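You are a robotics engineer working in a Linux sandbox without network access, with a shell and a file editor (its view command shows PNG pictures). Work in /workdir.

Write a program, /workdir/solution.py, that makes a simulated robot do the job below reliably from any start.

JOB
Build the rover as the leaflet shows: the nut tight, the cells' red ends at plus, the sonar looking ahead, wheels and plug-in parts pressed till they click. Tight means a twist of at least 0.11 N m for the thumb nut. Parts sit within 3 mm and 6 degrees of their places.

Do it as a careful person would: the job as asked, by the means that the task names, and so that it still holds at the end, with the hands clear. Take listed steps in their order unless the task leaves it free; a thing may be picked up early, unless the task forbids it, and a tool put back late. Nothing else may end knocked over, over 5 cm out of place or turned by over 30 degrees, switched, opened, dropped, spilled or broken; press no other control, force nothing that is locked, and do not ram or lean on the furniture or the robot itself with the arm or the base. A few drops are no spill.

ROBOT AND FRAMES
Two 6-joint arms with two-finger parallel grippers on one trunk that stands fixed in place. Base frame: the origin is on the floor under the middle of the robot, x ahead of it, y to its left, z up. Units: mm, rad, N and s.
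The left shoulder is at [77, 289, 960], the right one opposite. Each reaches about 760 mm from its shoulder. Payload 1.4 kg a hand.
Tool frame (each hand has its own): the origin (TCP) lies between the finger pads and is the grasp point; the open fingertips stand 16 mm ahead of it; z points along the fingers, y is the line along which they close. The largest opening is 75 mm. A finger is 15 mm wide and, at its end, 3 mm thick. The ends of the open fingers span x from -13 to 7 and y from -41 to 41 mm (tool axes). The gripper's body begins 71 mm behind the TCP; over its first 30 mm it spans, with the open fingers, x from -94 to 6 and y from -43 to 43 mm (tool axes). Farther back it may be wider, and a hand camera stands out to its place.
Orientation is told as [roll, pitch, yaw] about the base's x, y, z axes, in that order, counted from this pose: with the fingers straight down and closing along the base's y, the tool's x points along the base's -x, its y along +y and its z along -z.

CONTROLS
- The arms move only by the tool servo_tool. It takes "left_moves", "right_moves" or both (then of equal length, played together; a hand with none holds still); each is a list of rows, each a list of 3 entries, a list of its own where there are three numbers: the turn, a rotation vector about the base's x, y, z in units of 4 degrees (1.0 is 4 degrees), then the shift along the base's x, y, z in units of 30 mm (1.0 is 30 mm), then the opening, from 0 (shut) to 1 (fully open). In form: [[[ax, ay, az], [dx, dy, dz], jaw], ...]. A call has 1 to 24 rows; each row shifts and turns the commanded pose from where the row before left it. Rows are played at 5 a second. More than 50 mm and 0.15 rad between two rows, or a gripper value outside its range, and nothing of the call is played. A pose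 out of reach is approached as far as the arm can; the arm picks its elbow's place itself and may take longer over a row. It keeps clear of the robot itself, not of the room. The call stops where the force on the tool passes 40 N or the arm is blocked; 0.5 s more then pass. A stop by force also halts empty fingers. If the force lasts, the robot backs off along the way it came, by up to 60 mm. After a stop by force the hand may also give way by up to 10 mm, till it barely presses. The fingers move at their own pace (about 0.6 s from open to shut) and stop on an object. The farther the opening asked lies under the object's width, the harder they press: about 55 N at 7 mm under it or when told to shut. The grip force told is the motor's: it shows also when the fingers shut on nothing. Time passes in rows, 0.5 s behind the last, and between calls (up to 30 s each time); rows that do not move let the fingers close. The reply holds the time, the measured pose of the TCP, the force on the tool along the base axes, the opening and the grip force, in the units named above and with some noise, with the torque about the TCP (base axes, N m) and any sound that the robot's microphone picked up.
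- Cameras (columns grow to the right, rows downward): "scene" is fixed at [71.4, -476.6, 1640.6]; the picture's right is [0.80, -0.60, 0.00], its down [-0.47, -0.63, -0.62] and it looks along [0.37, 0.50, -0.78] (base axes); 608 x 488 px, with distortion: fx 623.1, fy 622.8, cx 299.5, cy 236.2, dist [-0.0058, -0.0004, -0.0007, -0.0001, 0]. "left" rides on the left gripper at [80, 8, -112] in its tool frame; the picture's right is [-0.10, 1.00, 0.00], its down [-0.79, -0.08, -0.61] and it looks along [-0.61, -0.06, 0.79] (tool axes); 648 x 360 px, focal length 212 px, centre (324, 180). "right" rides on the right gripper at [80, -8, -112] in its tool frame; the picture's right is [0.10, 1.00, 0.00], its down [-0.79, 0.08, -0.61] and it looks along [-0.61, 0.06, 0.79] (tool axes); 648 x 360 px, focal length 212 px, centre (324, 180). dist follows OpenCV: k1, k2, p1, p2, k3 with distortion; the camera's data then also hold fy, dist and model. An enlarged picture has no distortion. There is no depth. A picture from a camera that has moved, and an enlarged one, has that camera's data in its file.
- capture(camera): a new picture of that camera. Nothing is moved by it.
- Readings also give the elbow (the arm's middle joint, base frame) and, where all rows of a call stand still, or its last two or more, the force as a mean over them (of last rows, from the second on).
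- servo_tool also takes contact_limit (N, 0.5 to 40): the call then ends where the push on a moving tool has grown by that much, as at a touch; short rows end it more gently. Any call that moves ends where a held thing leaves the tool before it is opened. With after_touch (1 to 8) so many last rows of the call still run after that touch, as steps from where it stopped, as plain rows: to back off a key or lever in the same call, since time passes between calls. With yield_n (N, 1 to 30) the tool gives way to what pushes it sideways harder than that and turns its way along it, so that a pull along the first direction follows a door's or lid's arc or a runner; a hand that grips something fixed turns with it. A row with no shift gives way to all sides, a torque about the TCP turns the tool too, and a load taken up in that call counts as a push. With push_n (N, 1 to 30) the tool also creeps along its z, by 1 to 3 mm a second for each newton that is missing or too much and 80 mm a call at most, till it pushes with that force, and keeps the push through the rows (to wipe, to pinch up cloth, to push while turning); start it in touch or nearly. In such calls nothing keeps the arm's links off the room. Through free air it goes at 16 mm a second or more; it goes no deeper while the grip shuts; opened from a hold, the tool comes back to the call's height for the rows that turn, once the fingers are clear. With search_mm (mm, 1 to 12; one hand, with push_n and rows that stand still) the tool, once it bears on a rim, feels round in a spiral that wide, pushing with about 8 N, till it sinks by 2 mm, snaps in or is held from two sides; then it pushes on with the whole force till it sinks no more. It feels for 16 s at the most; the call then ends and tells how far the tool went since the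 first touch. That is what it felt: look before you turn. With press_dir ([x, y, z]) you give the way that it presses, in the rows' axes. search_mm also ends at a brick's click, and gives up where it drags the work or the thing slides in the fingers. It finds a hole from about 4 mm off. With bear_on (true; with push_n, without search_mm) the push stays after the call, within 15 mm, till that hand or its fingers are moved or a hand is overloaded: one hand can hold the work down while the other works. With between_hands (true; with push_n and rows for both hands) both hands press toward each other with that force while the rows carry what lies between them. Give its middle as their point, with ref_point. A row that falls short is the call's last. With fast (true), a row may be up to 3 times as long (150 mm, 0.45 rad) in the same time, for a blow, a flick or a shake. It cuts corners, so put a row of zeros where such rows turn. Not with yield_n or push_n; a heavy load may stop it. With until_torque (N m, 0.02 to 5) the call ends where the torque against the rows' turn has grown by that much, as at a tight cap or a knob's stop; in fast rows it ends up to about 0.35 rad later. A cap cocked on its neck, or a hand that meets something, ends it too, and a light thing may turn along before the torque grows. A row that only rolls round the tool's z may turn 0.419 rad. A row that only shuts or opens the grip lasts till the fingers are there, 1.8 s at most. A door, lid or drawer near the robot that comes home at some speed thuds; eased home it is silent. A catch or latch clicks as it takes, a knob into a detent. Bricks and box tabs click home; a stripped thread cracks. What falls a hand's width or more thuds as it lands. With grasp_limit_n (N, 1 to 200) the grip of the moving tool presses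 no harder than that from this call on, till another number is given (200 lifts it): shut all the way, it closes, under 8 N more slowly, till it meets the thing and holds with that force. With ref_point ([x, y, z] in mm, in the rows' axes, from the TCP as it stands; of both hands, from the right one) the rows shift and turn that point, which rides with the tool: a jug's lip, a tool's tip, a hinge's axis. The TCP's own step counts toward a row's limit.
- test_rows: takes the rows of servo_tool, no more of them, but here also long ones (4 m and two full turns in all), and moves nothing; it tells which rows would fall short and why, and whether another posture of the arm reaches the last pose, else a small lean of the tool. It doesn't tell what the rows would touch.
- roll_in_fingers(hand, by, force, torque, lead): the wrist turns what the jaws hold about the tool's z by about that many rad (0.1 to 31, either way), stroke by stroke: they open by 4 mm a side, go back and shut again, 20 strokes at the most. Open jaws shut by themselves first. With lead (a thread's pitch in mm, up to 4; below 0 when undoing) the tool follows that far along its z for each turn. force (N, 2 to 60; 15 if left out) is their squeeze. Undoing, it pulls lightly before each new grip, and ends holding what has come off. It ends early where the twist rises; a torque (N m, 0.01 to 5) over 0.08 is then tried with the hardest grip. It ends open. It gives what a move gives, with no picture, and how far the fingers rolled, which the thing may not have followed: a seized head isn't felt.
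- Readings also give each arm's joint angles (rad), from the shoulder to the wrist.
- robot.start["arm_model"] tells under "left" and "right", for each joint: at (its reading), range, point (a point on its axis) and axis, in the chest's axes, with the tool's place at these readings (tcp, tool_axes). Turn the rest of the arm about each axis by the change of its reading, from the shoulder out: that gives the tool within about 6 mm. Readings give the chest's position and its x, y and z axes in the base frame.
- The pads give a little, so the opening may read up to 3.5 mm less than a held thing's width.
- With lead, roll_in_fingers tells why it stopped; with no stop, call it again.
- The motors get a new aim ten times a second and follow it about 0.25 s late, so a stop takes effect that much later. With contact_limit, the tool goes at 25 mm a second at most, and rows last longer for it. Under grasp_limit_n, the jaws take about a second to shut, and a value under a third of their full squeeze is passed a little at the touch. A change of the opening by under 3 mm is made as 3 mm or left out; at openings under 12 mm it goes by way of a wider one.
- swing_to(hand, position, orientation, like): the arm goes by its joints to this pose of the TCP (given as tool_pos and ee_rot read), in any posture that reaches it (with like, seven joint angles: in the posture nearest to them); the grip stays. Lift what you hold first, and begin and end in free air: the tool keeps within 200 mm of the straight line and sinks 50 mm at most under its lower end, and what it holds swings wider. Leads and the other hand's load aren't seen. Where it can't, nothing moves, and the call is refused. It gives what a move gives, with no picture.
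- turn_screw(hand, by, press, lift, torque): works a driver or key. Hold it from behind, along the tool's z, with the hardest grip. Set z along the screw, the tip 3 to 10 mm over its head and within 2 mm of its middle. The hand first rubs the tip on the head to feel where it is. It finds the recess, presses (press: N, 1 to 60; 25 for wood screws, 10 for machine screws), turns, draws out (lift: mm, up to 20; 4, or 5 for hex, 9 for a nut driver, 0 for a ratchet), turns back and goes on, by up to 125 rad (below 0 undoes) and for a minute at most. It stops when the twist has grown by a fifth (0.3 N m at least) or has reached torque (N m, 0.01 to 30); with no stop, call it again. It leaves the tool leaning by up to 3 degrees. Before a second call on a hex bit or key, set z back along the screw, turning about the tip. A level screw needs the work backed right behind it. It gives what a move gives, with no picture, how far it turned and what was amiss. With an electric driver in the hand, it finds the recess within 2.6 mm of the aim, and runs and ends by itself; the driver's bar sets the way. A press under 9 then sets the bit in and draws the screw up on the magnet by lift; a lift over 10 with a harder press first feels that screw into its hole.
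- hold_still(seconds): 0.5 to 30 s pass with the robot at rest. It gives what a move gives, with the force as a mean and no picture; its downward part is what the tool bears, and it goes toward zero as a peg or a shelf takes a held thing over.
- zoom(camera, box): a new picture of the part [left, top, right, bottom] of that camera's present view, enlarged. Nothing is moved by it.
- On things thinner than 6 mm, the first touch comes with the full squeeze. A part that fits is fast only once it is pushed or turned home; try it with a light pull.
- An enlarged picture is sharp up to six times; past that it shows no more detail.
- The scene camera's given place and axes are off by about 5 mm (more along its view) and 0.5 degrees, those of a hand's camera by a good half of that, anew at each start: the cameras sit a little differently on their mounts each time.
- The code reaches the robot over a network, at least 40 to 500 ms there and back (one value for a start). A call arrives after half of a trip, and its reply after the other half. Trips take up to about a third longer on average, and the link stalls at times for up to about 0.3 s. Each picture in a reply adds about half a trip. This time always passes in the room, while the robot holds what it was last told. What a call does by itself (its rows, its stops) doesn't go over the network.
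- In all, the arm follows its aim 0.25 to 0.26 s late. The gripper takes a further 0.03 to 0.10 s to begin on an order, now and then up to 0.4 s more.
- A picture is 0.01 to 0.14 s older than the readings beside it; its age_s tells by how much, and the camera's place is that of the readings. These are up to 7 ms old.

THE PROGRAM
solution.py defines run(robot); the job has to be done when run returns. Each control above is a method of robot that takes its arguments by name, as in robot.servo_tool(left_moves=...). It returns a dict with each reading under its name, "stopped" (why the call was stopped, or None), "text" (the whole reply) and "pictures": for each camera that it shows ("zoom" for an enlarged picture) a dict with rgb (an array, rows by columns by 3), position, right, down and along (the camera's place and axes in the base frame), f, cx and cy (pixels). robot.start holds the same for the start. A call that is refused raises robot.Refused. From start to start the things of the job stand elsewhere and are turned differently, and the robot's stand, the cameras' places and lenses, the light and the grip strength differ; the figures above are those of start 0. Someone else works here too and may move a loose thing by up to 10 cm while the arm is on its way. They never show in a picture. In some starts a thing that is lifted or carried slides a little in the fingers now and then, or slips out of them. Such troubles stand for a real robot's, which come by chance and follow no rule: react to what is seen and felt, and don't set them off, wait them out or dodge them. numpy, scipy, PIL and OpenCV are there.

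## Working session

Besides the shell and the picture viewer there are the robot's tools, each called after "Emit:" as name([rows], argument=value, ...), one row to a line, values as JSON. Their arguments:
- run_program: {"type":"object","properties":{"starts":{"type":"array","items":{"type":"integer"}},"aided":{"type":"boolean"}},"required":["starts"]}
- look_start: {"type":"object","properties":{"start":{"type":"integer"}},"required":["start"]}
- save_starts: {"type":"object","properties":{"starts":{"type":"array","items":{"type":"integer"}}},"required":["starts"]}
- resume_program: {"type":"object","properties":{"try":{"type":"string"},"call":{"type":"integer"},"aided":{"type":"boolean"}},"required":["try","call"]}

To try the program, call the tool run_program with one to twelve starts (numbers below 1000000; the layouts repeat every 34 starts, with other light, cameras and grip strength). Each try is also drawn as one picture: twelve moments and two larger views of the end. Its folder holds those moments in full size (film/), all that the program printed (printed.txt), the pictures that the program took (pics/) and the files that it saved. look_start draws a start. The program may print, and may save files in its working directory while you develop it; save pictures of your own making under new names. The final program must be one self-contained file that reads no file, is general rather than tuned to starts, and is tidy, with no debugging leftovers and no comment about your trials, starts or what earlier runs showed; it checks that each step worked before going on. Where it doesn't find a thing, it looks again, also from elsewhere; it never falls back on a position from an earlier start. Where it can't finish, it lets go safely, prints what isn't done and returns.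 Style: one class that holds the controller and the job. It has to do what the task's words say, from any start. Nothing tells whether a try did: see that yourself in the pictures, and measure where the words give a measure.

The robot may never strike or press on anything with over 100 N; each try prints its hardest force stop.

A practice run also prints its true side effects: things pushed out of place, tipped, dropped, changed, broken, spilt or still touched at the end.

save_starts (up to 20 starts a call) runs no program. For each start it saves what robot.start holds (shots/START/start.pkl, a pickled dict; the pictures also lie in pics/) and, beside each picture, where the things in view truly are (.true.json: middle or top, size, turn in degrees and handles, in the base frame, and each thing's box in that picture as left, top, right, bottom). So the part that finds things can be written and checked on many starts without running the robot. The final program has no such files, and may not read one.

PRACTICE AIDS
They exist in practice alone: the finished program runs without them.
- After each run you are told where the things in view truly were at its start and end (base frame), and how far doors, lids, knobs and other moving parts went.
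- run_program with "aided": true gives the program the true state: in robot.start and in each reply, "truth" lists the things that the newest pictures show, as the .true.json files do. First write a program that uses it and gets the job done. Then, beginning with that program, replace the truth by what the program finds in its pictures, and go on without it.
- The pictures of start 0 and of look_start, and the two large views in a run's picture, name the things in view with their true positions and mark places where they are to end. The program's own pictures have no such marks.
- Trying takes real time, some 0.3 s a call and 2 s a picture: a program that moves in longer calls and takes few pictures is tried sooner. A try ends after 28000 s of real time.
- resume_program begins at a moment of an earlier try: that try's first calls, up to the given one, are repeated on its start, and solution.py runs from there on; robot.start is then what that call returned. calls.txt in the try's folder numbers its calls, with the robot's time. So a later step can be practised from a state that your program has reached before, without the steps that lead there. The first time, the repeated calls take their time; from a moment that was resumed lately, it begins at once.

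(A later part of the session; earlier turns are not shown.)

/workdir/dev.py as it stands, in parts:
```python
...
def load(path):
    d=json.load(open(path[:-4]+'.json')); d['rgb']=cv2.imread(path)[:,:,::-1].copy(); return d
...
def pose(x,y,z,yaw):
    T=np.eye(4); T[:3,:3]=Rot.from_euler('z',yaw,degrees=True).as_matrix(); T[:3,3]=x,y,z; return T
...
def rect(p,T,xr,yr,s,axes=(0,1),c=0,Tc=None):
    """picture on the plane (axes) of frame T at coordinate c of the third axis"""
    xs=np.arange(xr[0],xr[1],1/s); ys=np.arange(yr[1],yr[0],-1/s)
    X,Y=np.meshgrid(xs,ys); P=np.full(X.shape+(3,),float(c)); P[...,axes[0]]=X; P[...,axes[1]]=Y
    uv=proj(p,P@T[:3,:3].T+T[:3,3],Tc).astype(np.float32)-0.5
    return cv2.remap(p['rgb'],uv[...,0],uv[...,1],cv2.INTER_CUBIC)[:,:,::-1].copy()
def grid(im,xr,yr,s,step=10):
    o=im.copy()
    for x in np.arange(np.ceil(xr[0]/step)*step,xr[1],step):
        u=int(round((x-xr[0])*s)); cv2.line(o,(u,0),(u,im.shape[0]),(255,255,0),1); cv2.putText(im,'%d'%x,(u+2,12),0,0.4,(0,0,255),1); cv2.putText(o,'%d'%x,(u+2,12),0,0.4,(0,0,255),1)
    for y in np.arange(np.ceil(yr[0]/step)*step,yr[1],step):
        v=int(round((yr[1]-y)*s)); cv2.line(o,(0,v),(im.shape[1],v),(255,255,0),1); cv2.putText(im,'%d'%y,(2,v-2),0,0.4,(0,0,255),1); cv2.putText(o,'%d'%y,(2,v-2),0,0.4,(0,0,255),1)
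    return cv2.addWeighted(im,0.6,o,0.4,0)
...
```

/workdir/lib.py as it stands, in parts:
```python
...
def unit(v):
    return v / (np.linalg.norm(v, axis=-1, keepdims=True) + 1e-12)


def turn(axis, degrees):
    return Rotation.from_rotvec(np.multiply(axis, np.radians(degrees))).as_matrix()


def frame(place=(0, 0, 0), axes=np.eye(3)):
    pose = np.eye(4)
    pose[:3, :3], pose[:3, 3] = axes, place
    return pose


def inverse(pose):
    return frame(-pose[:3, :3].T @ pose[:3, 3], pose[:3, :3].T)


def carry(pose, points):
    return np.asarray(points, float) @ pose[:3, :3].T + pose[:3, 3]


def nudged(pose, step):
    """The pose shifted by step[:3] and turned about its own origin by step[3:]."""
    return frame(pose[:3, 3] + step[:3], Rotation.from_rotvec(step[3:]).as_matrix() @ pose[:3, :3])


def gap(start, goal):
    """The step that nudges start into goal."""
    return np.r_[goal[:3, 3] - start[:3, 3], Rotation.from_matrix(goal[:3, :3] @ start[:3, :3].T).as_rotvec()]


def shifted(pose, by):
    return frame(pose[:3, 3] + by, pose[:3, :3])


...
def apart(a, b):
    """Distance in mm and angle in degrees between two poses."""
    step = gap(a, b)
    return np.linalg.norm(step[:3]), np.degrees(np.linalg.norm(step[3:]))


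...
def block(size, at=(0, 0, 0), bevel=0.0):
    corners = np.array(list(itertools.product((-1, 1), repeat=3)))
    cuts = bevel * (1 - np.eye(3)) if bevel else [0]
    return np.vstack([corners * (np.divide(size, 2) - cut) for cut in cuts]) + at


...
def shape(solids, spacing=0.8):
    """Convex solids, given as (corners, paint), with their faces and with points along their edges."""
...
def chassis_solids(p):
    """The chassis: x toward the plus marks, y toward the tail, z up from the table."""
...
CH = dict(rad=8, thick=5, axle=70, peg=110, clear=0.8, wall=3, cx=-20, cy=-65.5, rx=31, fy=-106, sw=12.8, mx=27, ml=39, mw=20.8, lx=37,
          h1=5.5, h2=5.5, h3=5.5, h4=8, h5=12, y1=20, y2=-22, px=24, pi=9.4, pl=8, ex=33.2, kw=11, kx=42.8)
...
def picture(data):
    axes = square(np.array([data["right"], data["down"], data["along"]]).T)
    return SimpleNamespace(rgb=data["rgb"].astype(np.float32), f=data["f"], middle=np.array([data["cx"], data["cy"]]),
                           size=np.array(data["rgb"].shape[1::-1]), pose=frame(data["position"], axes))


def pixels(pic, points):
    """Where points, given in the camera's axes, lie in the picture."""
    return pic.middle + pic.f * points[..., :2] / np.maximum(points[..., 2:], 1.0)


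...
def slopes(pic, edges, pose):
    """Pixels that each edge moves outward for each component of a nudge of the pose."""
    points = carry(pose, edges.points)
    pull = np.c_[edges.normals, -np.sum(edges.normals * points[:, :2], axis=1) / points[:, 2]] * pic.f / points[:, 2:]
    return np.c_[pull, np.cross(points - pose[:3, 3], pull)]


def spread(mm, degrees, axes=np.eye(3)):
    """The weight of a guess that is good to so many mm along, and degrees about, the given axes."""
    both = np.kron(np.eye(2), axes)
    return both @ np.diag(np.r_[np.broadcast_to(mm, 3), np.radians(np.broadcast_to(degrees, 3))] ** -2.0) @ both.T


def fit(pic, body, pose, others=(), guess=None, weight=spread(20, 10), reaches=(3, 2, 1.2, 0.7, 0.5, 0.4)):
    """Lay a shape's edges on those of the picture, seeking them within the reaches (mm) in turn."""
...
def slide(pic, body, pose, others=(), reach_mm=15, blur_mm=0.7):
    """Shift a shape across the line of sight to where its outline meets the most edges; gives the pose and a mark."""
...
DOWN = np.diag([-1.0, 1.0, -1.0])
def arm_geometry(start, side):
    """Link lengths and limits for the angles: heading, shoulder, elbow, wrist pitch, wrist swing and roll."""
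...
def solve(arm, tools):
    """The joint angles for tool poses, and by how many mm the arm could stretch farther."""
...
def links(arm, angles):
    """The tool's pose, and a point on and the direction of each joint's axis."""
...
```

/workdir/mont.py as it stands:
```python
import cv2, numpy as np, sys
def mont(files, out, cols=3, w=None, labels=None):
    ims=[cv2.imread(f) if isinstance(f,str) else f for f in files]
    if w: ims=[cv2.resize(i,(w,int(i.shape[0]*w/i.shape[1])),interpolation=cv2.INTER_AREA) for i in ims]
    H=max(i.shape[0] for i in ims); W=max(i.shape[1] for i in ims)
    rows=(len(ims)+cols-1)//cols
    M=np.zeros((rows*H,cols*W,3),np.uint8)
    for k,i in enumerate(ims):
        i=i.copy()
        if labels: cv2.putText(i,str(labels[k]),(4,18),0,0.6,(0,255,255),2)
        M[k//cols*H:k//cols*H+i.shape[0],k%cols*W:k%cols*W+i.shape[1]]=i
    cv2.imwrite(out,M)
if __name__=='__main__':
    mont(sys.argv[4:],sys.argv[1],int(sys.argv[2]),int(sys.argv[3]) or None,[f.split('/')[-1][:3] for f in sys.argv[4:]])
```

```bash
cd /workdir; cat > harness.py <<'EOF'
from lib import *
import pickle,time
class H:
    def __init__(s,robot):
        s.robot=robot; s.r=robot.start; s.arm={k:arm_geometry(robot.start,k) for k in('left','right')}
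        s.aim={}; s.jaw={'left':1,'right':1}; s.log=[]
        s.cam={k:inverse(s.tool(k))@picture(robot.start['pictures'][k]).pose for k in s.arm} if 'left' in robot.start['pictures'] else None
        s.truth=robot.start.get('truth')
    def tool(s,k): return frame(s.r[k+'_tool_pos'],Rotation.from_euler('xyz',s.r[k+'_ee_rot']).as_matrix()@DOWN)
    def th(s,k): return solve(s.arm[k],s.tool(k))[0]
    def swing(s,k,T):
        s.r=s.robot.swing_to(hand=k,position=T[:3,3].tolist(),orientation=Rotation.from_matrix(T[:3,:3]@DOWN).as_euler('xyz').tolist()); s.aim[k]=T
    def rows(s,k,poses):
        out=[]
        for T in poses:
            g=gap(s.aim[k],T); s.aim[k]=T
            out.append([(g[3:]/np.radians(4)).tolist(),(g[:3]/30).tolist(),s.jaw[k]])
        return out
    def play(s,k,poses,**kw):
        for i in range(0,len(poses),24):
            s.r=s.robot.servo_tool(**{k+'_moves':s.rows(k,poses[i:i+24])},**kw)
            if s.r['stopped']: print('STOP',s.r['stopped']); return False
        return True
    def line(s,k,T,step=35,rest=2,**kw):
        g=gap(s.aim[k],T); n=int(max(np.linalg.norm(g[:3])/step,np.linalg.norm(g[3:])/0.12))+1
        return s.play(k,[nudged(s.aim[k],g*(i+1)/n) for i in range(n)]+[T]*rest,**kw)
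    def joint(s,k,T,rest=0):
        a=solve(s.arm[k],s.aim[k])[0]; b=solve(s.arm[k],T)[0]
        for n in range(1,200):
            P=links(s.arm[k],np.linspace(a,b,n+1))[0]
            d=np.array([apart(p,q) for p,q in zip(P,P[1:])]).max(0)
            if d[0]<45 and d[1]<8: break
        return s.play(k,list(P[1:])+[T]*rest)
    def ok(s,k,T,m=0.08):
        th,sl=solve(s.arm[k],T); L=s.arm[k].limits
        return sl>4 and (th>L[:,0]+m).all() and (th<L[:,1]-m).all()
    def go(s,k,T,high=930):
        def up(T):
            for h in (high,high-30,high-60,high-90,0):
                U=T.copy(); U[2,3]=max(h,T[2,3])
                if s.ok(k,U,0.02): return U
            return T
        s.line(k,up(s.aim[k]),rest=0); s.joint(k,up(T)); return s.line(k,T,rest=4)
    def zoom(s,k,uv,z):
        w,h=(648/z,360/z) if k!='scene' else (608/z,488/z); W,Hh=w*z,h*z
        u=np.clip(uv[0],w/2,W-w/2); v=np.clip(uv[1],h/2,Hh-h/2)
        r=s.robot.zoom(camera=k,box=[int(u-w/2),int(v-h/2),int(u+w/2),int(v+h/2)])
        return r['pictures']['zoom']
    def px(s,k,P):
        c=carry(inverse(s.tool(k)@s.cam[k]),P); return np.array([324,180])+211.9*c[:2]/c[2]
    def note(s,**kw):
        s.log.append(dict(kw,r={k:v for k,v in s.r.items() if k not in('pictures',)},aim=dict(s.aim))); pickle.dump(s.log,open('log.pkl','wb'))
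def down(x,y,z,yaw=0,tilt=0,roll=0): return frame((x,y,z),turn(Z,yaw)@turn(Y,tilt)@turn(X,roll)@DOWN)
EOF
cat > solution.py <<'EOF'
import sys; sys.path.insert(0,'/workdir')
from harness import *
def run(robot):
    t0=time.time()
    h=H(robot); rng=np.random.default_rng(1); h.note(kind='start')
    park={'left':down(250,480,980,30),'right':down(250,-480,980,-30)}
    for k in park: h.swing(k,park[k])
    ch=[t for t in h.truth if t['name']=='rover chassis'][0]; C=np.array(ch['centre'])-[0,0,14]
    pts=np.vstack([block((20,82,2),(-3,0,16)),block((100,86,30),(-44,0,-86)),block((40,40,40),(85,0,-115)),block((110,80,110),(-50,0,-230))])
    def view(k,P,dist,zmin=800):
        for i in range(3000):
            R=down(0,0,0,rng.uniform(-150,150),rng.uniform(-48,48),rng.normal(0,6))
            cam=R@h.cam[k]; d=cam[:3,:3]@unit(np.array([rng.uniform(-.3,.3),rng.uniform(-.6,-.15),1]))
            if d[2]>-0.3: continue
            T=shifted(R,P-d*dist-cam[:3,3]); w=carry(T,pts)
            if h.ok(k,T) and w[:,2].min()>zmin and (w[:,0]<C[0]+115+0.25*(w[:,2]-740)).all() and w[:,0].min()>190: return T
    for k in park:
        sg=1 if k=='left' else -1
        for j in (1,0.66,0.33,0):
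            h.jaw[k]=j; h.play(k,[h.aim[k]]*4)
            h.note(kind='finger',k=k,pic=h.zoom(k,(324,200),2.5))
        h.jaw[k]=1
        V=[view(k,C+[rng.uniform(-60,60),0,0],rng.uniform(180,260)) for i in range(18)]
        for T in V:
            if T is None: continue
            h.go(k,T); h.note(kind='chassis',k=k,pic=h.zoom(k,h.px(k,C),2))
        for t in h.truth:
            P=np.array(t['centre'])
            if t['name'] in('rover chassis','small propeller') or P[1]*sg<0: continue
            for i in range(2):
                T=view(k,P,190)
                if T is None: continue
                h.go(k,T); h.note(kind=t['name'],truth=t,k=k,pic=h.zoom(k,h.px(k,P),4.5))
        h.go(k,park[k])
    print(time.time()-t0)
EOF
```

```text
(no output)
```

Emit:
run_program(starts=[13,17], aided=true)

```text
start 13: the program ran to its end; ended at 487 s after 281 calls; force stops 0; side effects: none; picture: runs/008_start13/film.png
truly, at the start (base frame, mm): rover chassis middle [383.0, -10.0, 766.0], turned -90.0 degrees; gear motor middle [365.0, 206.0, 750.0], turned -78.0 degrees; gear motor middle [273.0, -162.0, 750.0], turned -106.0 degrees; motor clamp middle [306.0, 298.0, 746.0], turned -66.0 degrees; rover wheel middle [499.0, 259.0, 768.0], turned 179.0 degrees; round cell middle [456.0, 220.0, 755.0], turned -91.0 degrees; line sensor middle [353.0, -149.0, 747.0], turned -5.0 degrees; rover wheel middle [497.0, 179.0, 768.0], turned 179.0 degrees; round cell middle [416.0, 221.0, 755.0], turned -91.0 degrees; line sensor middle [503.0, -251.0, 747.0], turned -3.0 degrees; thumb nut middle [512.0, 105.0, 747.0], turned 53.0 degrees; rover controller middle [413.0, 81.0, 748.0], turned -90.0 degrees; radio module middle [215.0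, -73.0, 748.0], turned -67.0 degrees; sonar module middle [405.0, -157.0, 750.0], turned 74.0 degrees; tail lamp middle [477.0, -151.0, 748.0], turned 95.0 degrees; small propeller middle [255.0, 595.0, 746.0], turned -86.0 degrees
truly, at the end (base frame, mm): rover chassis middle [383.0, -10.0, 766.0], turned -90.0 degrees; gear motor middle [365.0, 206.0, 750.0], turned -78.0 degrees; gear motor middle [273.0, -162.0, 750.0], turned -106.0 degrees; motor clamp middle [306.0, 298.0, 746.0], turned -66.0 degrees; rover wheel middle [499.0, 259.0, 768.0], turned 179.0 degrees; round cell middle [456.0, 220.0, 755.0], turned -91.0 degrees; line sensor middle [353.0, -149.0, 747.0], turned -5.0 degrees; rover wheel middle [497.0, 179.0, 768.0], turned 179.0 degrees; round cell middle [416.0, 221.0, 755.0], turned -91.0 degrees; line sensor middle [503.0, -251.0, 747.0], turned -3.0 degrees; thumb nut middle [512.0, 105.0, 747.0], turned 53.0 degrees; rover controller middle [413.0, 81.0, 748.0], turned -90.0 degrees; sonar module middle [405.0, -157.0, 750.0], turned 74.0 degrees; tail lamp middle [477.0, -151.0, 748.0], turned 95.0 degrees; small propeller middle [255.0, 595.0, 746.0], turned -86.0 degrees; small propeller middle [307.0, 595.0, 746.0], turned -89.0 degrees
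223.96451926231384

start 17: the program ran to its end; ended at 521 s after 292 calls; force stops 0; side effects: none; picture: runs/008_start17/film.png
truly, at the start (base frame, mm): rover chassis middle [389.0, -5.0, 766.0], turned -94.0 degrees; gear motor middle [238.0, 166.0, 750.0], turned -107.0 degrees; gear motor middle [317.0, -109.0, 750.0], turned -52.0 degrees; motor clamp middle [360.0, 105.0, 746.0], turned 113.0 degrees; rover wheel middle [437.0, 274.0, 768.0], turned 173.0 degrees; round cell middle [390.0, 240.0, 755.0], turned -97.0 degrees; line sensor middle [369.0, -162.0, 747.0], turned 102.0 degrees; rover wheel middle [427.0, 195.0, 768.0], turned 173.0 degrees; round cell middle [350.0, 245.0, 755.0], turned -97.0 degrees; line sensor middle [365.0, -216.0, 747.0], turned -61.0 degrees; thumb nut middle [503.0, 136.0, 747.0], turned 68.0 degrees; rover controller middle [224.0, 16.0, 748.0], turned -170.0 degrees; radio module middle [337.0, -278.0, 748.0], turned -31.0 degrees; sonar module middle [309.0, -202.0, 750.0], turned 49.0 degrees; tail lamp middle [505.0, -323.0, 748.0], turned -2.0 degrees; wheel rest middle [397.0, 239.0, 747.0], turned -97.0 degrees
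truly, at the end (base frame, mm): rover chassis middle [389.0, -5.0, 766.0], turned -94.0 degrees; gear motor middle [238.0, 166.0, 750.0], turned -107.0 degrees; gear motor middle [317.0, -109.0, 750.0], turned -52.0 degrees; motor clamp middle [360.0, 105.0, 746.0], turned 113.0 degrees; rover wheel middle [437.0, 274.0, 768.0], turned 173.0 degrees; round cell middle [390.0, 240.0, 755.0], turned -97.0 degrees; line sensor middle [369.0, -162.0, 747.0], turned 102.0 degrees; rover wheel middle [427.0, 195.0, 768.0], turned 173.0 degrees; round cell middle [350.0, 245.0, 755.0], turned -97.0 degrees; line sensor middle [365.0, -216.0, 747.0], turned -61.0 degrees; rover controller middle [224.0, 16.0, 748.0], turned -170.0 degrees; radio module middle [337.0, -278.0, 748.0], turned -31.0 degrees; sonar module middle [309.0, -202.0, 750.0], turned 49.0 degrees; tail lamp middle [505.0, -323.0, 748.0], turned -2.0 degrees; small propeller middle [411.0, 595.0, 746.0], turned -92.0 degrees; flight battery middle [500.0, 585.0, 752.0], turned -87.0 degrees
239.39129424095154
```

```bash
cd /workdir; python3 - <<'EOF'
import pickle,cv2,numpy as np
from mont import mont
L=pickle.load(open('runs/008_start13/log.pkl','rb'))
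F=[e for e in L if e['kind']=='finger']
mont([e['pic']['rgb'][:,:,::-1] for e in F[:4]+F[4:8:3]],'tmp/a.png',2,None,[e['r'][e['k']+'_width'] for e in F[:4]+F[4:8:3]])
P=[e for e in L if 'truth' in e]
mont([e['pic']['rgb'][:,124:524,::-1] for e in P],'tmp/b.png',6,320,list(range(len(P))))
EOF
```

```text
(no output)
```

View /workdir/tmp/a.png

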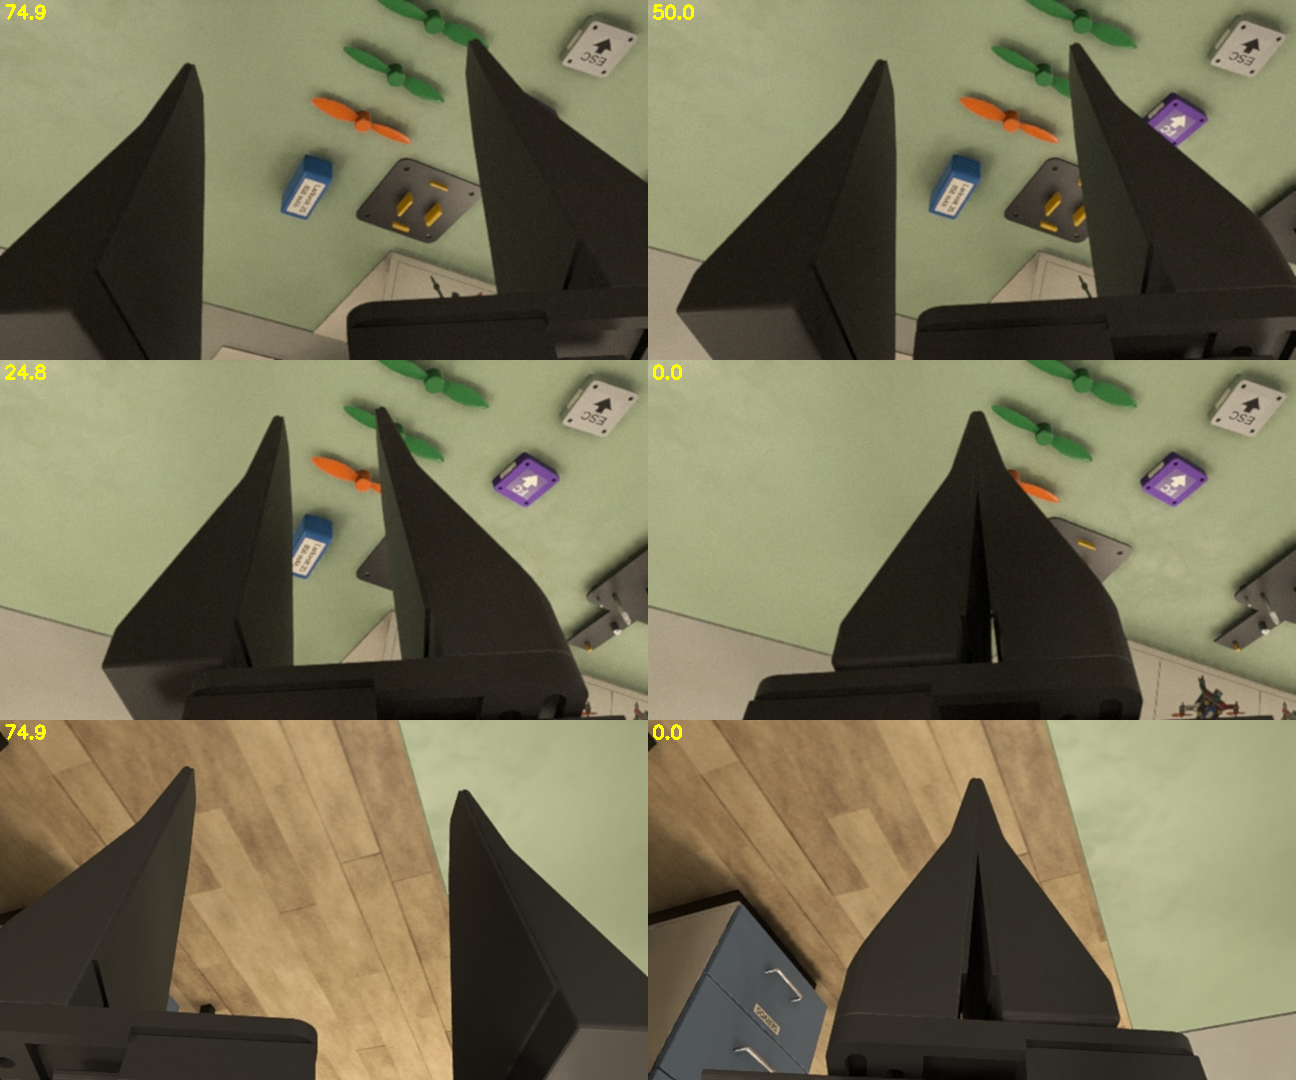

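View /workdir/tmp/b.png

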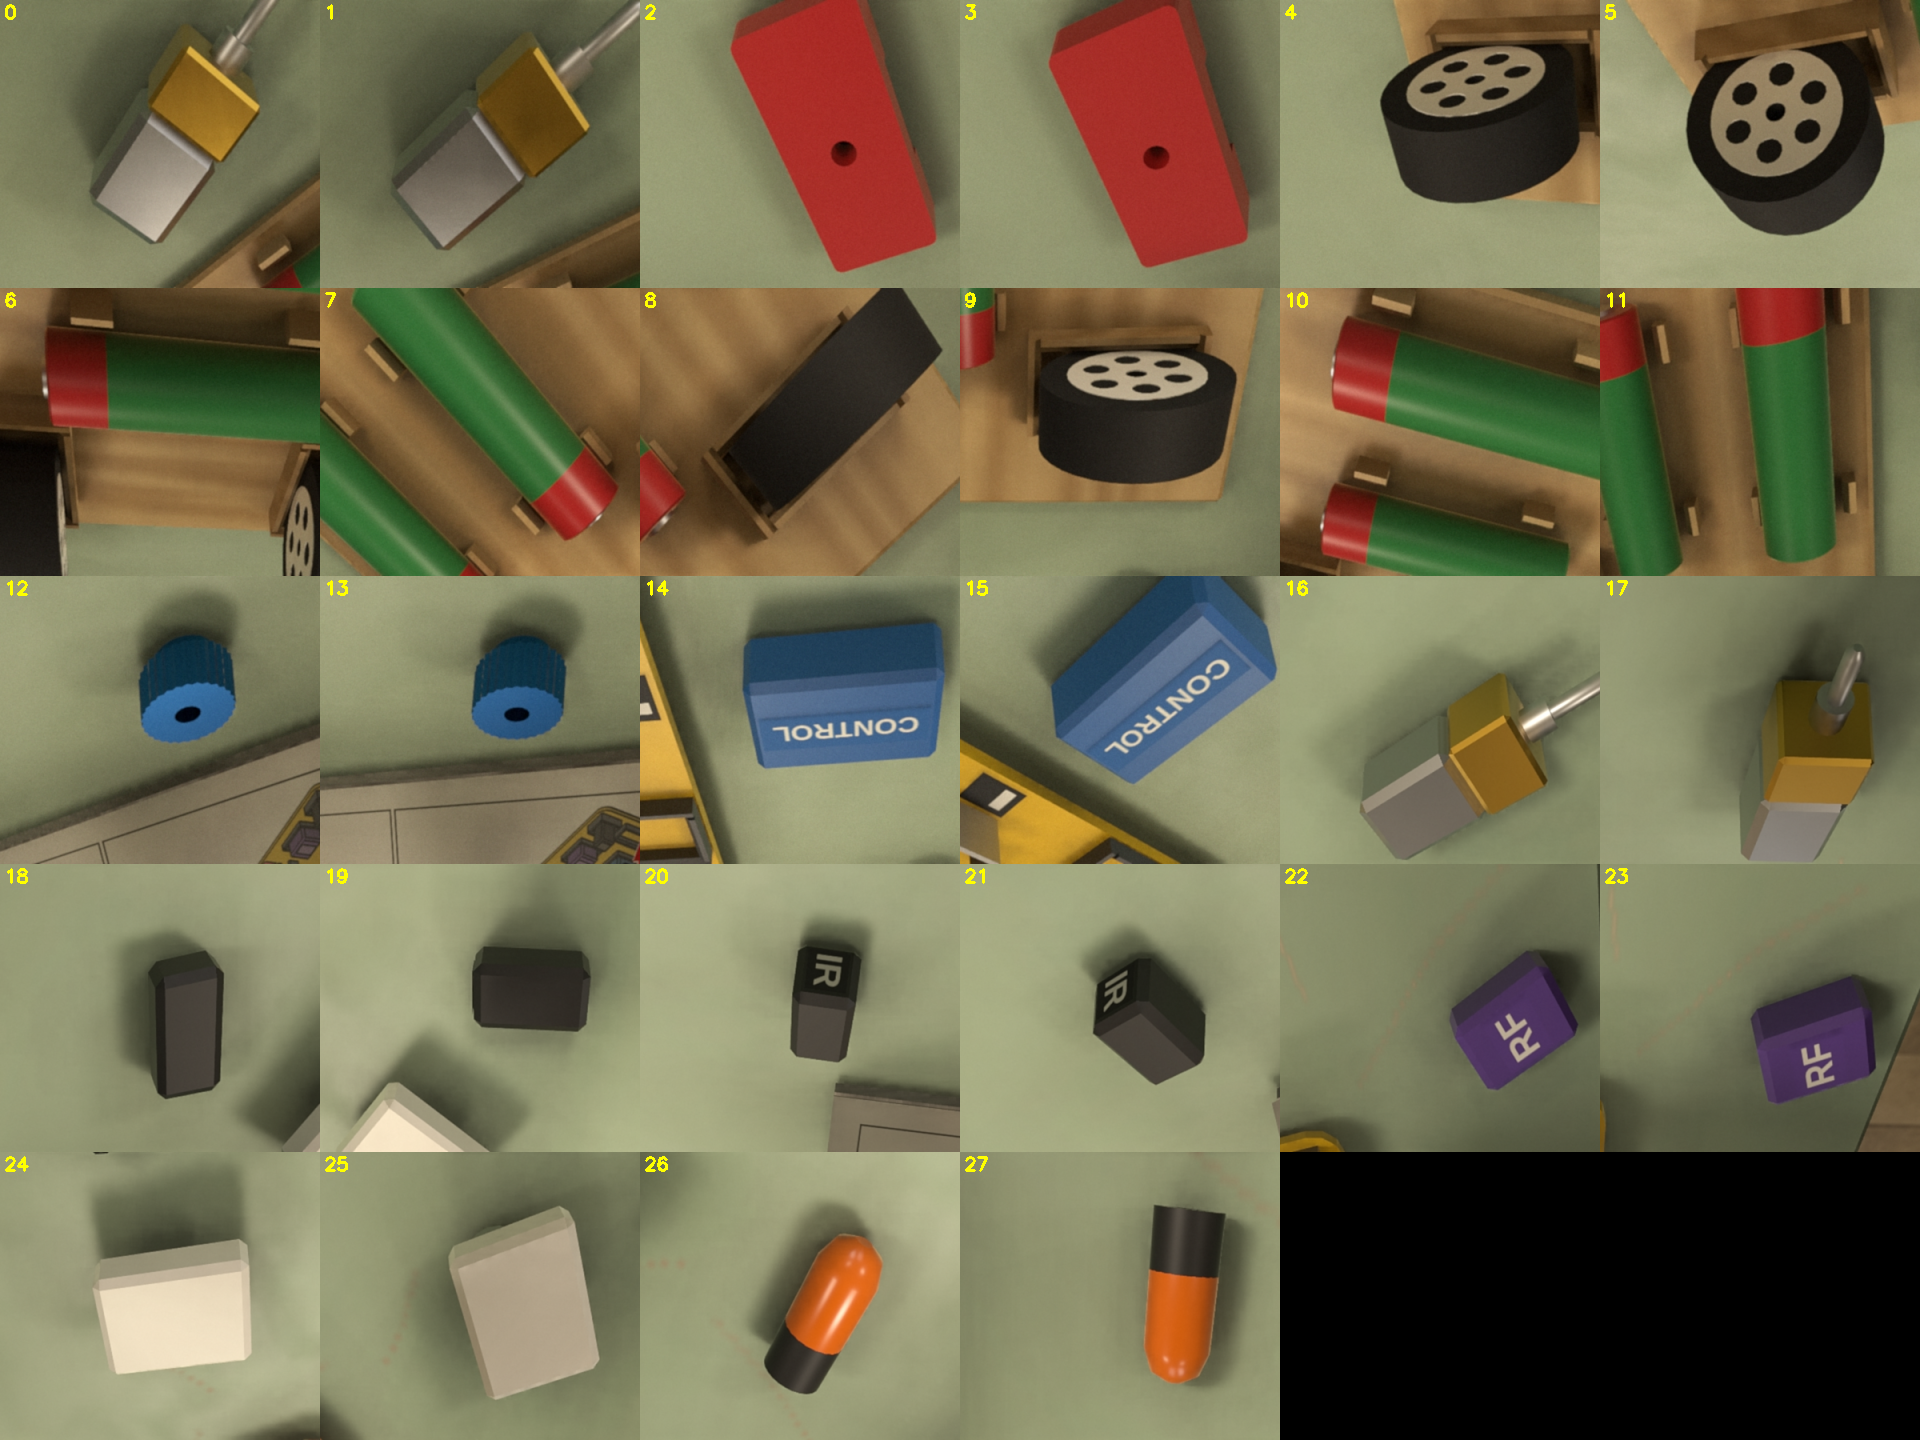

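```bash
cd /workdir; cat > calib.py <<'EOF'
from lib import *
import dev,pickle,glob
np.set_printoptions(precision=2,suppress=True,linewidth=200)
def ids(solids,spacing=0.8):
    out=[];base=0
    for corners,paint in solids:
        hull=ConvexHull(corners); faces=hull.equations
        for i,others in enumerate(hull.neighbors):
            for k,j in enumerate(others):
                if i<j and faces[i,:3]@faces[j,:3]<0.9999:
                    ia,ib=np.delete(hull.simplices[i],k); n=max(1,round(np.linalg.norm(corners[ib]-corners[ia])/spacing))
                    out+=[(base+ia,base+ib,(t+.5)/n) for t in range(n)]
        base+=len(corners)
    return np.array(out)
def calibrate(fn,P,views,free=None,iters=3,reaches=(1.5,1,0.6),others=None,weight=spread(20,10)):
    """views: list of [pic,pose] or [pic,pose,others]"""
    free=free or list(P)
    for it in range(iters):
        S=fn(P); B=shape(S); I=ids(S); V0=np.vstack([c for c,_ in S]); D=[]
        for k in free:
            d=(np.vstack([c for c,_ in fn(dict(P,**{k:P[k]+1e-3}))])-V0)/1e-3
            D.append(d[I[:,0].astype(int)]*(1-I[:,2:])+d[I[:,1].astype(int)]*I[:,2:])
        D=np.array(D); A=np.eye(len(free))*0.5; b=np.zeros(len(free)); sc=[]
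        for v in views:
            r=fit(v[0],B,v[1],v[2] if len(v)>2 else (),reaches=reaches,weight=weight); sc.append(r.score)
            if r.score<0.2: continue
            v[1]=r.pose; J=slopes(v[0],r.edges,r.pose)
            K=np.einsum('kij,ij->ik',D[:,r.edges.index],J[:,:3]@r.pose[:3,:3])
            s=v[0].f/np.median(carry(r.pose,r.edges.points)[:,2])
            w=r.sure/(1+(r.misses/max(1,(0.6 if it<iters-1 else 0.25)*s))**2)**2/10
            N=(J.T*w)@J+weight; K2=K-J@np.linalg.solve(N,(J.T*w)@K)
            A+=(K2.T*w)@K2; b+=(K2.T*w)@r.misses
        d=np.linalg.solve(A,b)
        for k,x in zip(free,d): P[k]=P[k]+x
    print('scores',np.percentile(sc,[0,10,50,100]),', '.join(f'{k}={P[k]:.2f}' for k in free))
    return P
EOF
cat > t4.py <<'EOF'
from calib import *
B=shape(chassis_solids(CH)); views=[]; meta=[]
for s,W in ((13,dev.pose(383,-10,740,-90)),(17,dev.pose(389,-5,740,-94))):
    L=pickle.load(open(f'runs/008_start{s}/log.pkl','rb'))
    for e in L:
        if e['kind']!='chassis': continue
        p=picture(e['pic']); best=None
        for y in (0,-4,4):
            T,m=slide(p,B,inverse(p.pose)@W@frame(axes=turn(Z,y)),reach_mm=35,blur_mm=1.5); r=fit(p,B,T,reaches=(5,3,3,2,2,1.2,.7,.5))
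            if best is None or r.score>best.score: best=r
        views.append([p,best.pose]); meta.append((s,e['k'],W,e['r'],e['aim'],best.score))
print(np.array([m[-1] for m in meta]))
n=len(views)
for i in (1,2,3):
    p=picture(dev.load(f'runs/006_start14/pics/00{i}_zoom.png')); T,m=slide(p,B,inverse(p.pose)@dev.pose(339,-85,740,-100),reach_mm=25,blur_mm=1.2); views.append([p,fit(p,B,T).pose])
P=calibrate(chassis_solids,dict(CH),views,iters=4)
B=shape(chassis_solids(P))
out=[]
for v,m in zip(views,meta):
    r=fit(v[0],B,v[1],reaches=(1,.6,.4)); out.append(m[:5]+(r.score,r.pose,v[0].pose,r.weight))
pickle.dump(out,open('tmp/cal.pkl','wb'))
EOF
time python3 t4.py
```

```text
[0.75 0.79 0.8  0.78 0.85 0.81 0.82 0.83 0.76 0.74 0.8  0.8  0.8  0.76 0.77 0.83 0.77 0.77 0.84 0.8  0.85 0.83 0.78 0.85 0.79 0.75 0.78 0.85 0.82 0.77 0.78 0.76 0.78 0.83 0.84 0.75 0.77 0.81 0.79
 0.81 0.86 0.8  0.82 0.8  0.78 0.73 0.79 0.8  0.8  0.8  0.76 0.85 0.78 0.77 0.78 0.81 0.81 0.83 0.88 0.86 0.82 0.78 0.82 0.78 0.79 0.83 0.78 0.83 0.87 0.71 0.81 0.78]
scores [0.8  0.83 0.88 0.94] rad=8.30, thick=4.16, axle=69.52, peg=110.00, clear=0.58, wall=3.09, cx=-19.99, cy=-65.48, rx=30.96, fy=-106.44, sw=12.59, mx=26.98, ml=38.45, mw=20.58, lx=37.00, h1=5.28, h2=4.77, h3=5.78, h4=7.49, h5=10.29, y1=19.52, y2=-22.50, px=23.99, pi=9.33, pl=7.72, ex=33.20, kw=10.60, kx=42.91
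real	0m32.145s
user	1m3.069s
sys	0m0.493s
```

```bash
cd /workdir; cat > t5.py <<'EOF'
from lib import *
import pickle
from scipy.optimize import least_squares
np.set_printoptions(precision=2,suppress=True,linewidth=200)
D=pickle.load(open('tmp/cal.pkl','rb'))
def tool(r,k): return frame(r[k+'_tool_pos'],Rotation.from_euler('xyz',r[k+'_ee_rot']).as_matrix()@DOWN)
def grav(arm,th):
    T,P,A=links(arm,th)
    M=[(1.5,(P[1]+P[2])/2,1),(1.0,(P[2]+P[3])/2,2),(0.4,(P[3]+P[4])/2,3),(0.4,P[4],4),(0.8,carry(T,(-35,0,-100)),5)]
    return np.array([sum(np.cross(c-P[j],-9.81e-3*m*Z)@A[j] for m,c,l in M if l>=j) for j in range(6)])
for s in (13,17):
  st=pickle.load(open(f'shots/{s}/start.pkl','rb'))
  for k in ('left','right'):
    arm=arm_geometry(st,k); E=[d for d in D if d[0]==s and d[1]==k]
    TH=np.array([solve(arm,tool(d[3],k))[0] for d in E]); G=np.array([grav(arm,t) for t in TH]); 
    ER=np.array([solve(arm,d[4][k])[0] for d in E])-TH
    mount=[inverse(tool(d[3],k))@d[7] for d in E]
    for mode in range(4):
        def res(x):
            out=[]
            for d,th,g,e,m in zip(E,TH,G,ER,mount):
                t=th+x[:6]*1e-3+(mode>0)*x[15:21]*g*1e-3+(mode>1)*x[21:27]*np.tanh(e/0.003)*1e-3+(mode>2)*x[27:33]*np.tanh(g/0.15)*1e-3
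                T=links(arm,t)[0]; C=nudged(m,x[6:12]*[1,1,1,1e-3,1e-3,1e-3]); W=nudged(d[2],np.r_[x[12:14],0,0,0,x[14]*1e-3])
                out.append(gap(T,W@inverse(d[6])@inverse(C))*[1,1,1,250,250,250])
            return np.r_[np.ravel(out),x/np.r_[[60]*6,[5]*3,[10]*3,.5,.5,8,[20]*18]*0.5]
        o=least_squares(res,np.zeros(33)); r=o.fun[:-33].reshape(-1,6)/[1,1,1,4.36,4.36,4.36]
        print(s,k,mode,'rms',r.std(0),'off',o.x[:6].round(),'cam',o.x[6:12].round(1),'comp',o.x[15:21].round(1),'back',o.x[21:27].round(1),o.x[27:].round(1))
EOF
OMP_NUM_THREADS=1 python3 t5.py
```

```text
13 left 0 rms [0.76 1.16 1.17 0.1  0.1  0.22] off [ -3. -15.  34. -54. -11. -32.] cam [-1.7 -1.7 -1.9  4.1 -6.  -0.4] comp [0. 0. 0. 0. 0. 0.] back [0. 0. 0. 0. 0. 0.] [0. 0. 0. 0. 0. 0.]
13 left 1 rms [0.76 1.07 0.68 0.11 0.14 0.22] off [ -2. -51.  38. -55. -12. -32.] cam [-1.6 -1.7 -0.2  4.  -6.2 -0.6] comp [ 0.   2.3  1.3  0.9 22.9 12.6] back [0. 0. 0. 0. 0. 0.] [0. 0. 0. 0. 0. 0.]
13 left 2 rms [0.66 0.55 0.67 0.11 0.13 0.12] off [ -2. -45.  28. -56. -12. -34.] cam [-1.8 -1.5 -0.8  3.8 -6.6 -0.5] comp [ 0.   2.   3.1 -1.1 21.7  2.5] back [-3.2  0.2 -1.4 -1.8 -0.9 -0.6] [0. 0. 0. 0. 0. 0.]
13 left 3 rms [0.65 0.55 0.67 0.12 0.13 0.12] off [ -2. -40.  24. -56. -12. -34.] cam [-1.8 -1.5 -0.7  3.7 -6.6 -0.5] comp [ 0.   2.   3.3 -2.6  3.3  1. ] back [-3.2  0.3 -1.3 -1.6 -0.8 -0.5] [ 0.  -4.5  2.7  0.7  3.6  6.2]
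13 right 0 rms [0.9  1.01 0.92 0.15 0.09 0.18] off [ 15.   5. -12.   8. -40. -93.] cam [ 1.8 -0.7 -1.8 -3.1 -0.  -2.1] comp [0. 0. 0. 0. 0. 0.] back [0. 0. 0. 0. 0. 0.] [0. 0. 0. 0. 0. 0.]
13 right 1 rms [0.7  0.94 0.91 0.14 0.09 0.18] off [ 15.   3. -24.   6. -41. -91.] cam [ 1.6 -0.8 -2.1 -3.2 -0.  -2.7] comp [ 0.   0.2  2.8  2.4 -6.1  3.7] back [0. 0. 0. 0. 0. 0.] [0. 0. 0. 0. 0. 0.]
13 right 2 rms [0.46 0.72 0.89 0.13 0.09 0.16] off [ 14.   4. -26.   4. -41. -91.] cam [ 1.6 -0.8 -2.7 -3.2 -0.8 -2.9] comp [ -0.    0.1   3.    1.7 -12.9   5. ] back [-2.9  2.  -0.3 -0.8 -2.3 -0.8] [0. 0. 0. 0. 0. 0.]
13 right 3 rms [0.46 0.72 0.89 0.13 0.09 0.16] off [ 14.   3. -23.   4. -41. -91.] cam [ 1.6 -0.8 -2.7 -3.1 -0.8 -2.9] comp [  0.    0.1   3.    2.6 -14.7   1.9] back [-2.9  2.  -0.4 -1.2 -2.3 -0.6] [ 0.   0.4 -2.5 -0.6  0.5 12.6]
17 left 0 rms [0.84 1.1  1.   0.11 0.11 0.23] off [-10.  -8.  27. -40.  14.  31.] cam [-1.7 -0.6  1.6  1.8  2.4  1.1] comp [0. 0. 0. 0. 0. 0.] back [0. 0. 0. 0. 0. 0.] [0. 0. 0. 0. 0. 0.]
17 left 1 rms [0.84 1.02 0.65 0.1  0.11 0.23] off [-10. -37.  32. -40.  14.  31.] cam [-1.6 -0.6  3.1  1.7  2.2  0.9] comp [-0.   1.9  0.6  2.6 15.5 13.5] back [0. 0. 0. 0. 0. 0.] [0. 0. 0. 0. 0. 0.]
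17 left 2 rms [0.32 0.31 0.62 0.11 0.08 0.1 ] off [-11. -30.  13. -39.  14.  29.] cam [-1.9 -0.4  2.9  1.1  1.4  1. ] comp [-0.   1.5  3.5  1.7 11.   1.4] back [-3.4 -0.2 -0.9 -0.6 -1.5 -0.8] [0. 0. 0. 0. 0. 0.]
17 left 3 rms [0.3  0.3  0.62 0.11 0.08 0.1 ] off [-11. -27.  11. -39.  13.  29.] cam [-1.9 -0.4  2.9  1.   1.4  1. ] comp [-0.   1.5  3.6 -1.2  2.   0.5] back [-3.4 -0.1 -0.9 -0.5 -1.5 -0.7] [ 0.  -3.   1.2  1.1  1.8  3.3]
17 right 0 rms [0.52 1.09 1.01 0.13 0.11 0.24] off [-9. -4. 14.  7. -4. 24.] cam [-0.8  2.   5.2 -0.4  3.4  2.4] comp [0. 0. 0. 0. 0. 0.] back [0. 0. 0. 0. 0. 0.] [0. 0. 0. 0. 0. 0.]
17 right 1 rms [0.53 0.93 0.85 0.14 0.1  0.24] off [ -9. -18.  21.   8.  -4.  25.] cam [-0.6  1.8  6.4 -0.3  2.7  1.9] comp [ 0.   1.1 -1.2  7.6 -1.9  8.3] back [0. 0. 0. 0. 0. 0.] [0. 0. 0. 0. 0. 0.]
17 right 2 rms [0.39 0.58 0.83 0.09 0.08 0.19] off [-9. -6. 12.  6. -4. 26.] cam [-0.9  1.6  5.1 -0.3  2.6  1.2] comp [ -0.    0.5  -0.2   5.1 -12.4   2.3] back [-2.8 -1.3  1.2 -0.9 -2.8 -0.7] [0. 0. 0. 0. 0. 0.]
17 right 3 rms [0.39 0.53 0.81 0.09 0.06 0.19] off [-9. -7. 14.  7. -4. 26.] cam [-0.9  1.5  5.1  0.5  2.6  1.2] comp [ -0.    0.6  -1.    1.1 -22.6   0.9] back [-2.9 -1.1  1.2  0.  -2.5 -0.7] [ 0.  -0.7  1.6  3.6  3.2  5.9]
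```

```bash
cd /workdir
python3 - <<'EOF'
from lib import *
import pickle,dev
L=pickle.load(open('runs/008_start13/log.pkl','rb'))
F=[e for e in L if e['kind']=='finger']
def tool(r,k): return frame(r[k+'_tool_pos'],Rotation.from_euler('xyz',r[k+'_ee_rot']).as_matrix()@DOWN)
ims=[]
for e,c,cam in ((F[0],-37.5,[-1.8,-1.5,-0.8,3.8,-6.6,-0.5]),(F[4],37.5,[1.6,-0.8,-2.7,-3.2,-0.8,-2.9])):
    m=nudged(inverse(tool(e['r'],e['k']))@picture(e['pic']).pose,np.array(cam)*[1,1,1,1e-3,1e-3,1e-3])
    xr=(-100,30);yr=(-80,30)
    im=dev.rect(e['pic'],np.eye(4),xr,yr,5,axes=(0,2),c=c,Tc=m); im=(255*(im/255)**0.5).astype(np.uint8)
    ims.append(dev.grid(im,xr,yr,5))
    im=dev.rect([f for f in F if f['k']==e['k']][3]['pic'],np.eye(4),(-65,65),yr,5,axes=(1,2),c=5,Tc=m); im=(255*(im/255)**0.5).astype(np.uint8)
    ims.append(dev.grid(im,(-65,65),yr,5))
from mont import mont
mont(ims,'tmp/a.png',2)
EOF
cat > solution.py <<'EOF'
import sys; sys.path.insert(0,'/workdir')
from harness import *
def run(robot):
    h=H(robot); h.note(kind='start')
    h.swing('left',down(250,480,980,30))
    sc=picture(robot.start['pictures']['scene'])
    d=unit(np.array([300,-250,930])-sc.pose[:3,3]); yaw=np.degrees(np.arctan2(d[1],d[0]))-90
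    for y,j in((yaw,0),(yaw-90,0),(yaw-90,1)):
        T=down(300,-250,900,y); h.swing('right',T); h.jaw['right']=j; h.play('right',[T]*4)
        for P,z in(((0,0,-20),5),((0,0,-130),1.8)):
            uv=pixels(sc,carry(inverse(sc.pose)@T,P)); h.note(kind='hand',pic=h.zoom('scene',uv,z))
EOF
```

```text
(no output)
```

Emit:
run_program(starts=[14])

```text
start 14: the program ran to its end; ended at 16 s after 13 calls; force stops 0; side effects: none; picture: runs/009_start14/film.png
truly, at the start (base frame, mm): rover chassis middle [339.0, -85.0, 766.0], turned -100.0 degrees; gear motor middle [251.0, 81.0, 750.0], turned -108.0 degrees; gear motor middle [269.0, -230.0, 750.0], turned -59.0 degrees; motor clamp middle [308.0, 148.0, 746.0], turned 98.0 degrees; rover wheel middle [475.0, 264.0, 768.0], turned -177.0 degrees; round cell middle [435.0, 222.0, 755.0], turned -87.0 degrees; line sensor middle [462.0, 33.0, 747.0], turned 174.0 degrees; rover wheel middle [479.0, 184.0, 768.0], turned -177.0 degrees; round cell middle [395.0, 219.0, 755.0], turned -87.0 degrees; line sensor middle [414.0, 74.0, 747.0], turned -140.0 degrees; thumb nut middle [506.0, -28.0, 747.0], turned 163.0 degrees; rover controller middle [386.0, -197.0, 748.0], turned 6.0 degrees; radio module middle [320.0, -190.0, 748.0], turned -9.0 degrees; sonar module middle [631.0, -325.0, 750.0], turned 89.0 degrees; tail lamp middle [393.0, -295.0, 748.0], turned -36.0 degrees; wheel rest middle [442.0, 222.0, 747.0], turned -87.0 degrees
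truly, at the end (base frame, mm): rover chassis middle [339.0, -85.0, 766.0], turned -100.0 degrees; gear motor middle [251.0, 81.0, 750.0], turned -108.0 degrees; gear motor middle [269.0, -230.0, 750.0], turned -59.0 degrees; motor clamp middle [308.0, 148.0, 746.0], turned 98.0 degrees; rover wheel middle [475.0, 264.0, 768.0], turned -177.0 degrees; round cell middle [435.0, 222.0, 755.0], turned -87.0 degrees; line sensor middle [462.0, 33.0, 747.0], turned 174.0 degrees; rover wheel middle [479.0, 184.0, 768.0], turned -177.0 degrees; round cell middle [395.0, 219.0, 755.0], turned -87.0 degrees; line sensor middle [414.0, 74.0, 747.0], turned -140.0 degrees; thumb nut middle [506.0, -28.0, 747.0], turned 163.0 degrees; rover controller middle [386.0, -197.0, 748.0], turned 6.0 degrees; radio module middle [320.0, -190.0, 748.0], turned -9.0 degrees; sonar module middle [631.0, -325.0, 750.0], turned 89.0 degrees; tail lamp middle [393.0, -295.0, 748.0], turned -36.0 degrees; small propeller middle [255.0, 545.0, 746.0], turned -86.0 degrees
```

```bash
cd /workdir; python3 - <<'EOF'
from lib import *
import pickle,dev
from mont import mont
L=pickle.load(open('runs/009_start14/log.pkl','rb'))[1:]
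def tool(r,k): return frame(r[k+'_tool_pos'],Rotation.from_euler('xyz',r[k+'_ee_rot']).as_matrix()@DOWN)
ims=[]
for i in (0,2,1,3):
    e=L[i]; ax=(0,2) if i<2 else (1,2)
    xr,yr,s,st=((-95,55),(-100,40),5,10) if i%2==0 else ((-190,185),(-310,40),2,20)
    im=dev.rect(e['pic'],tool(e['r'],'right'),xr,yr,s,axes=ax,c=0); im=(255*(im/255)**0.6).astype(np.uint8)
    ims.append(dev.grid(im,xr,yr,s,st))
mont(ims,'tmp/b.png',2)
EOF
```

```text
(no output)
```

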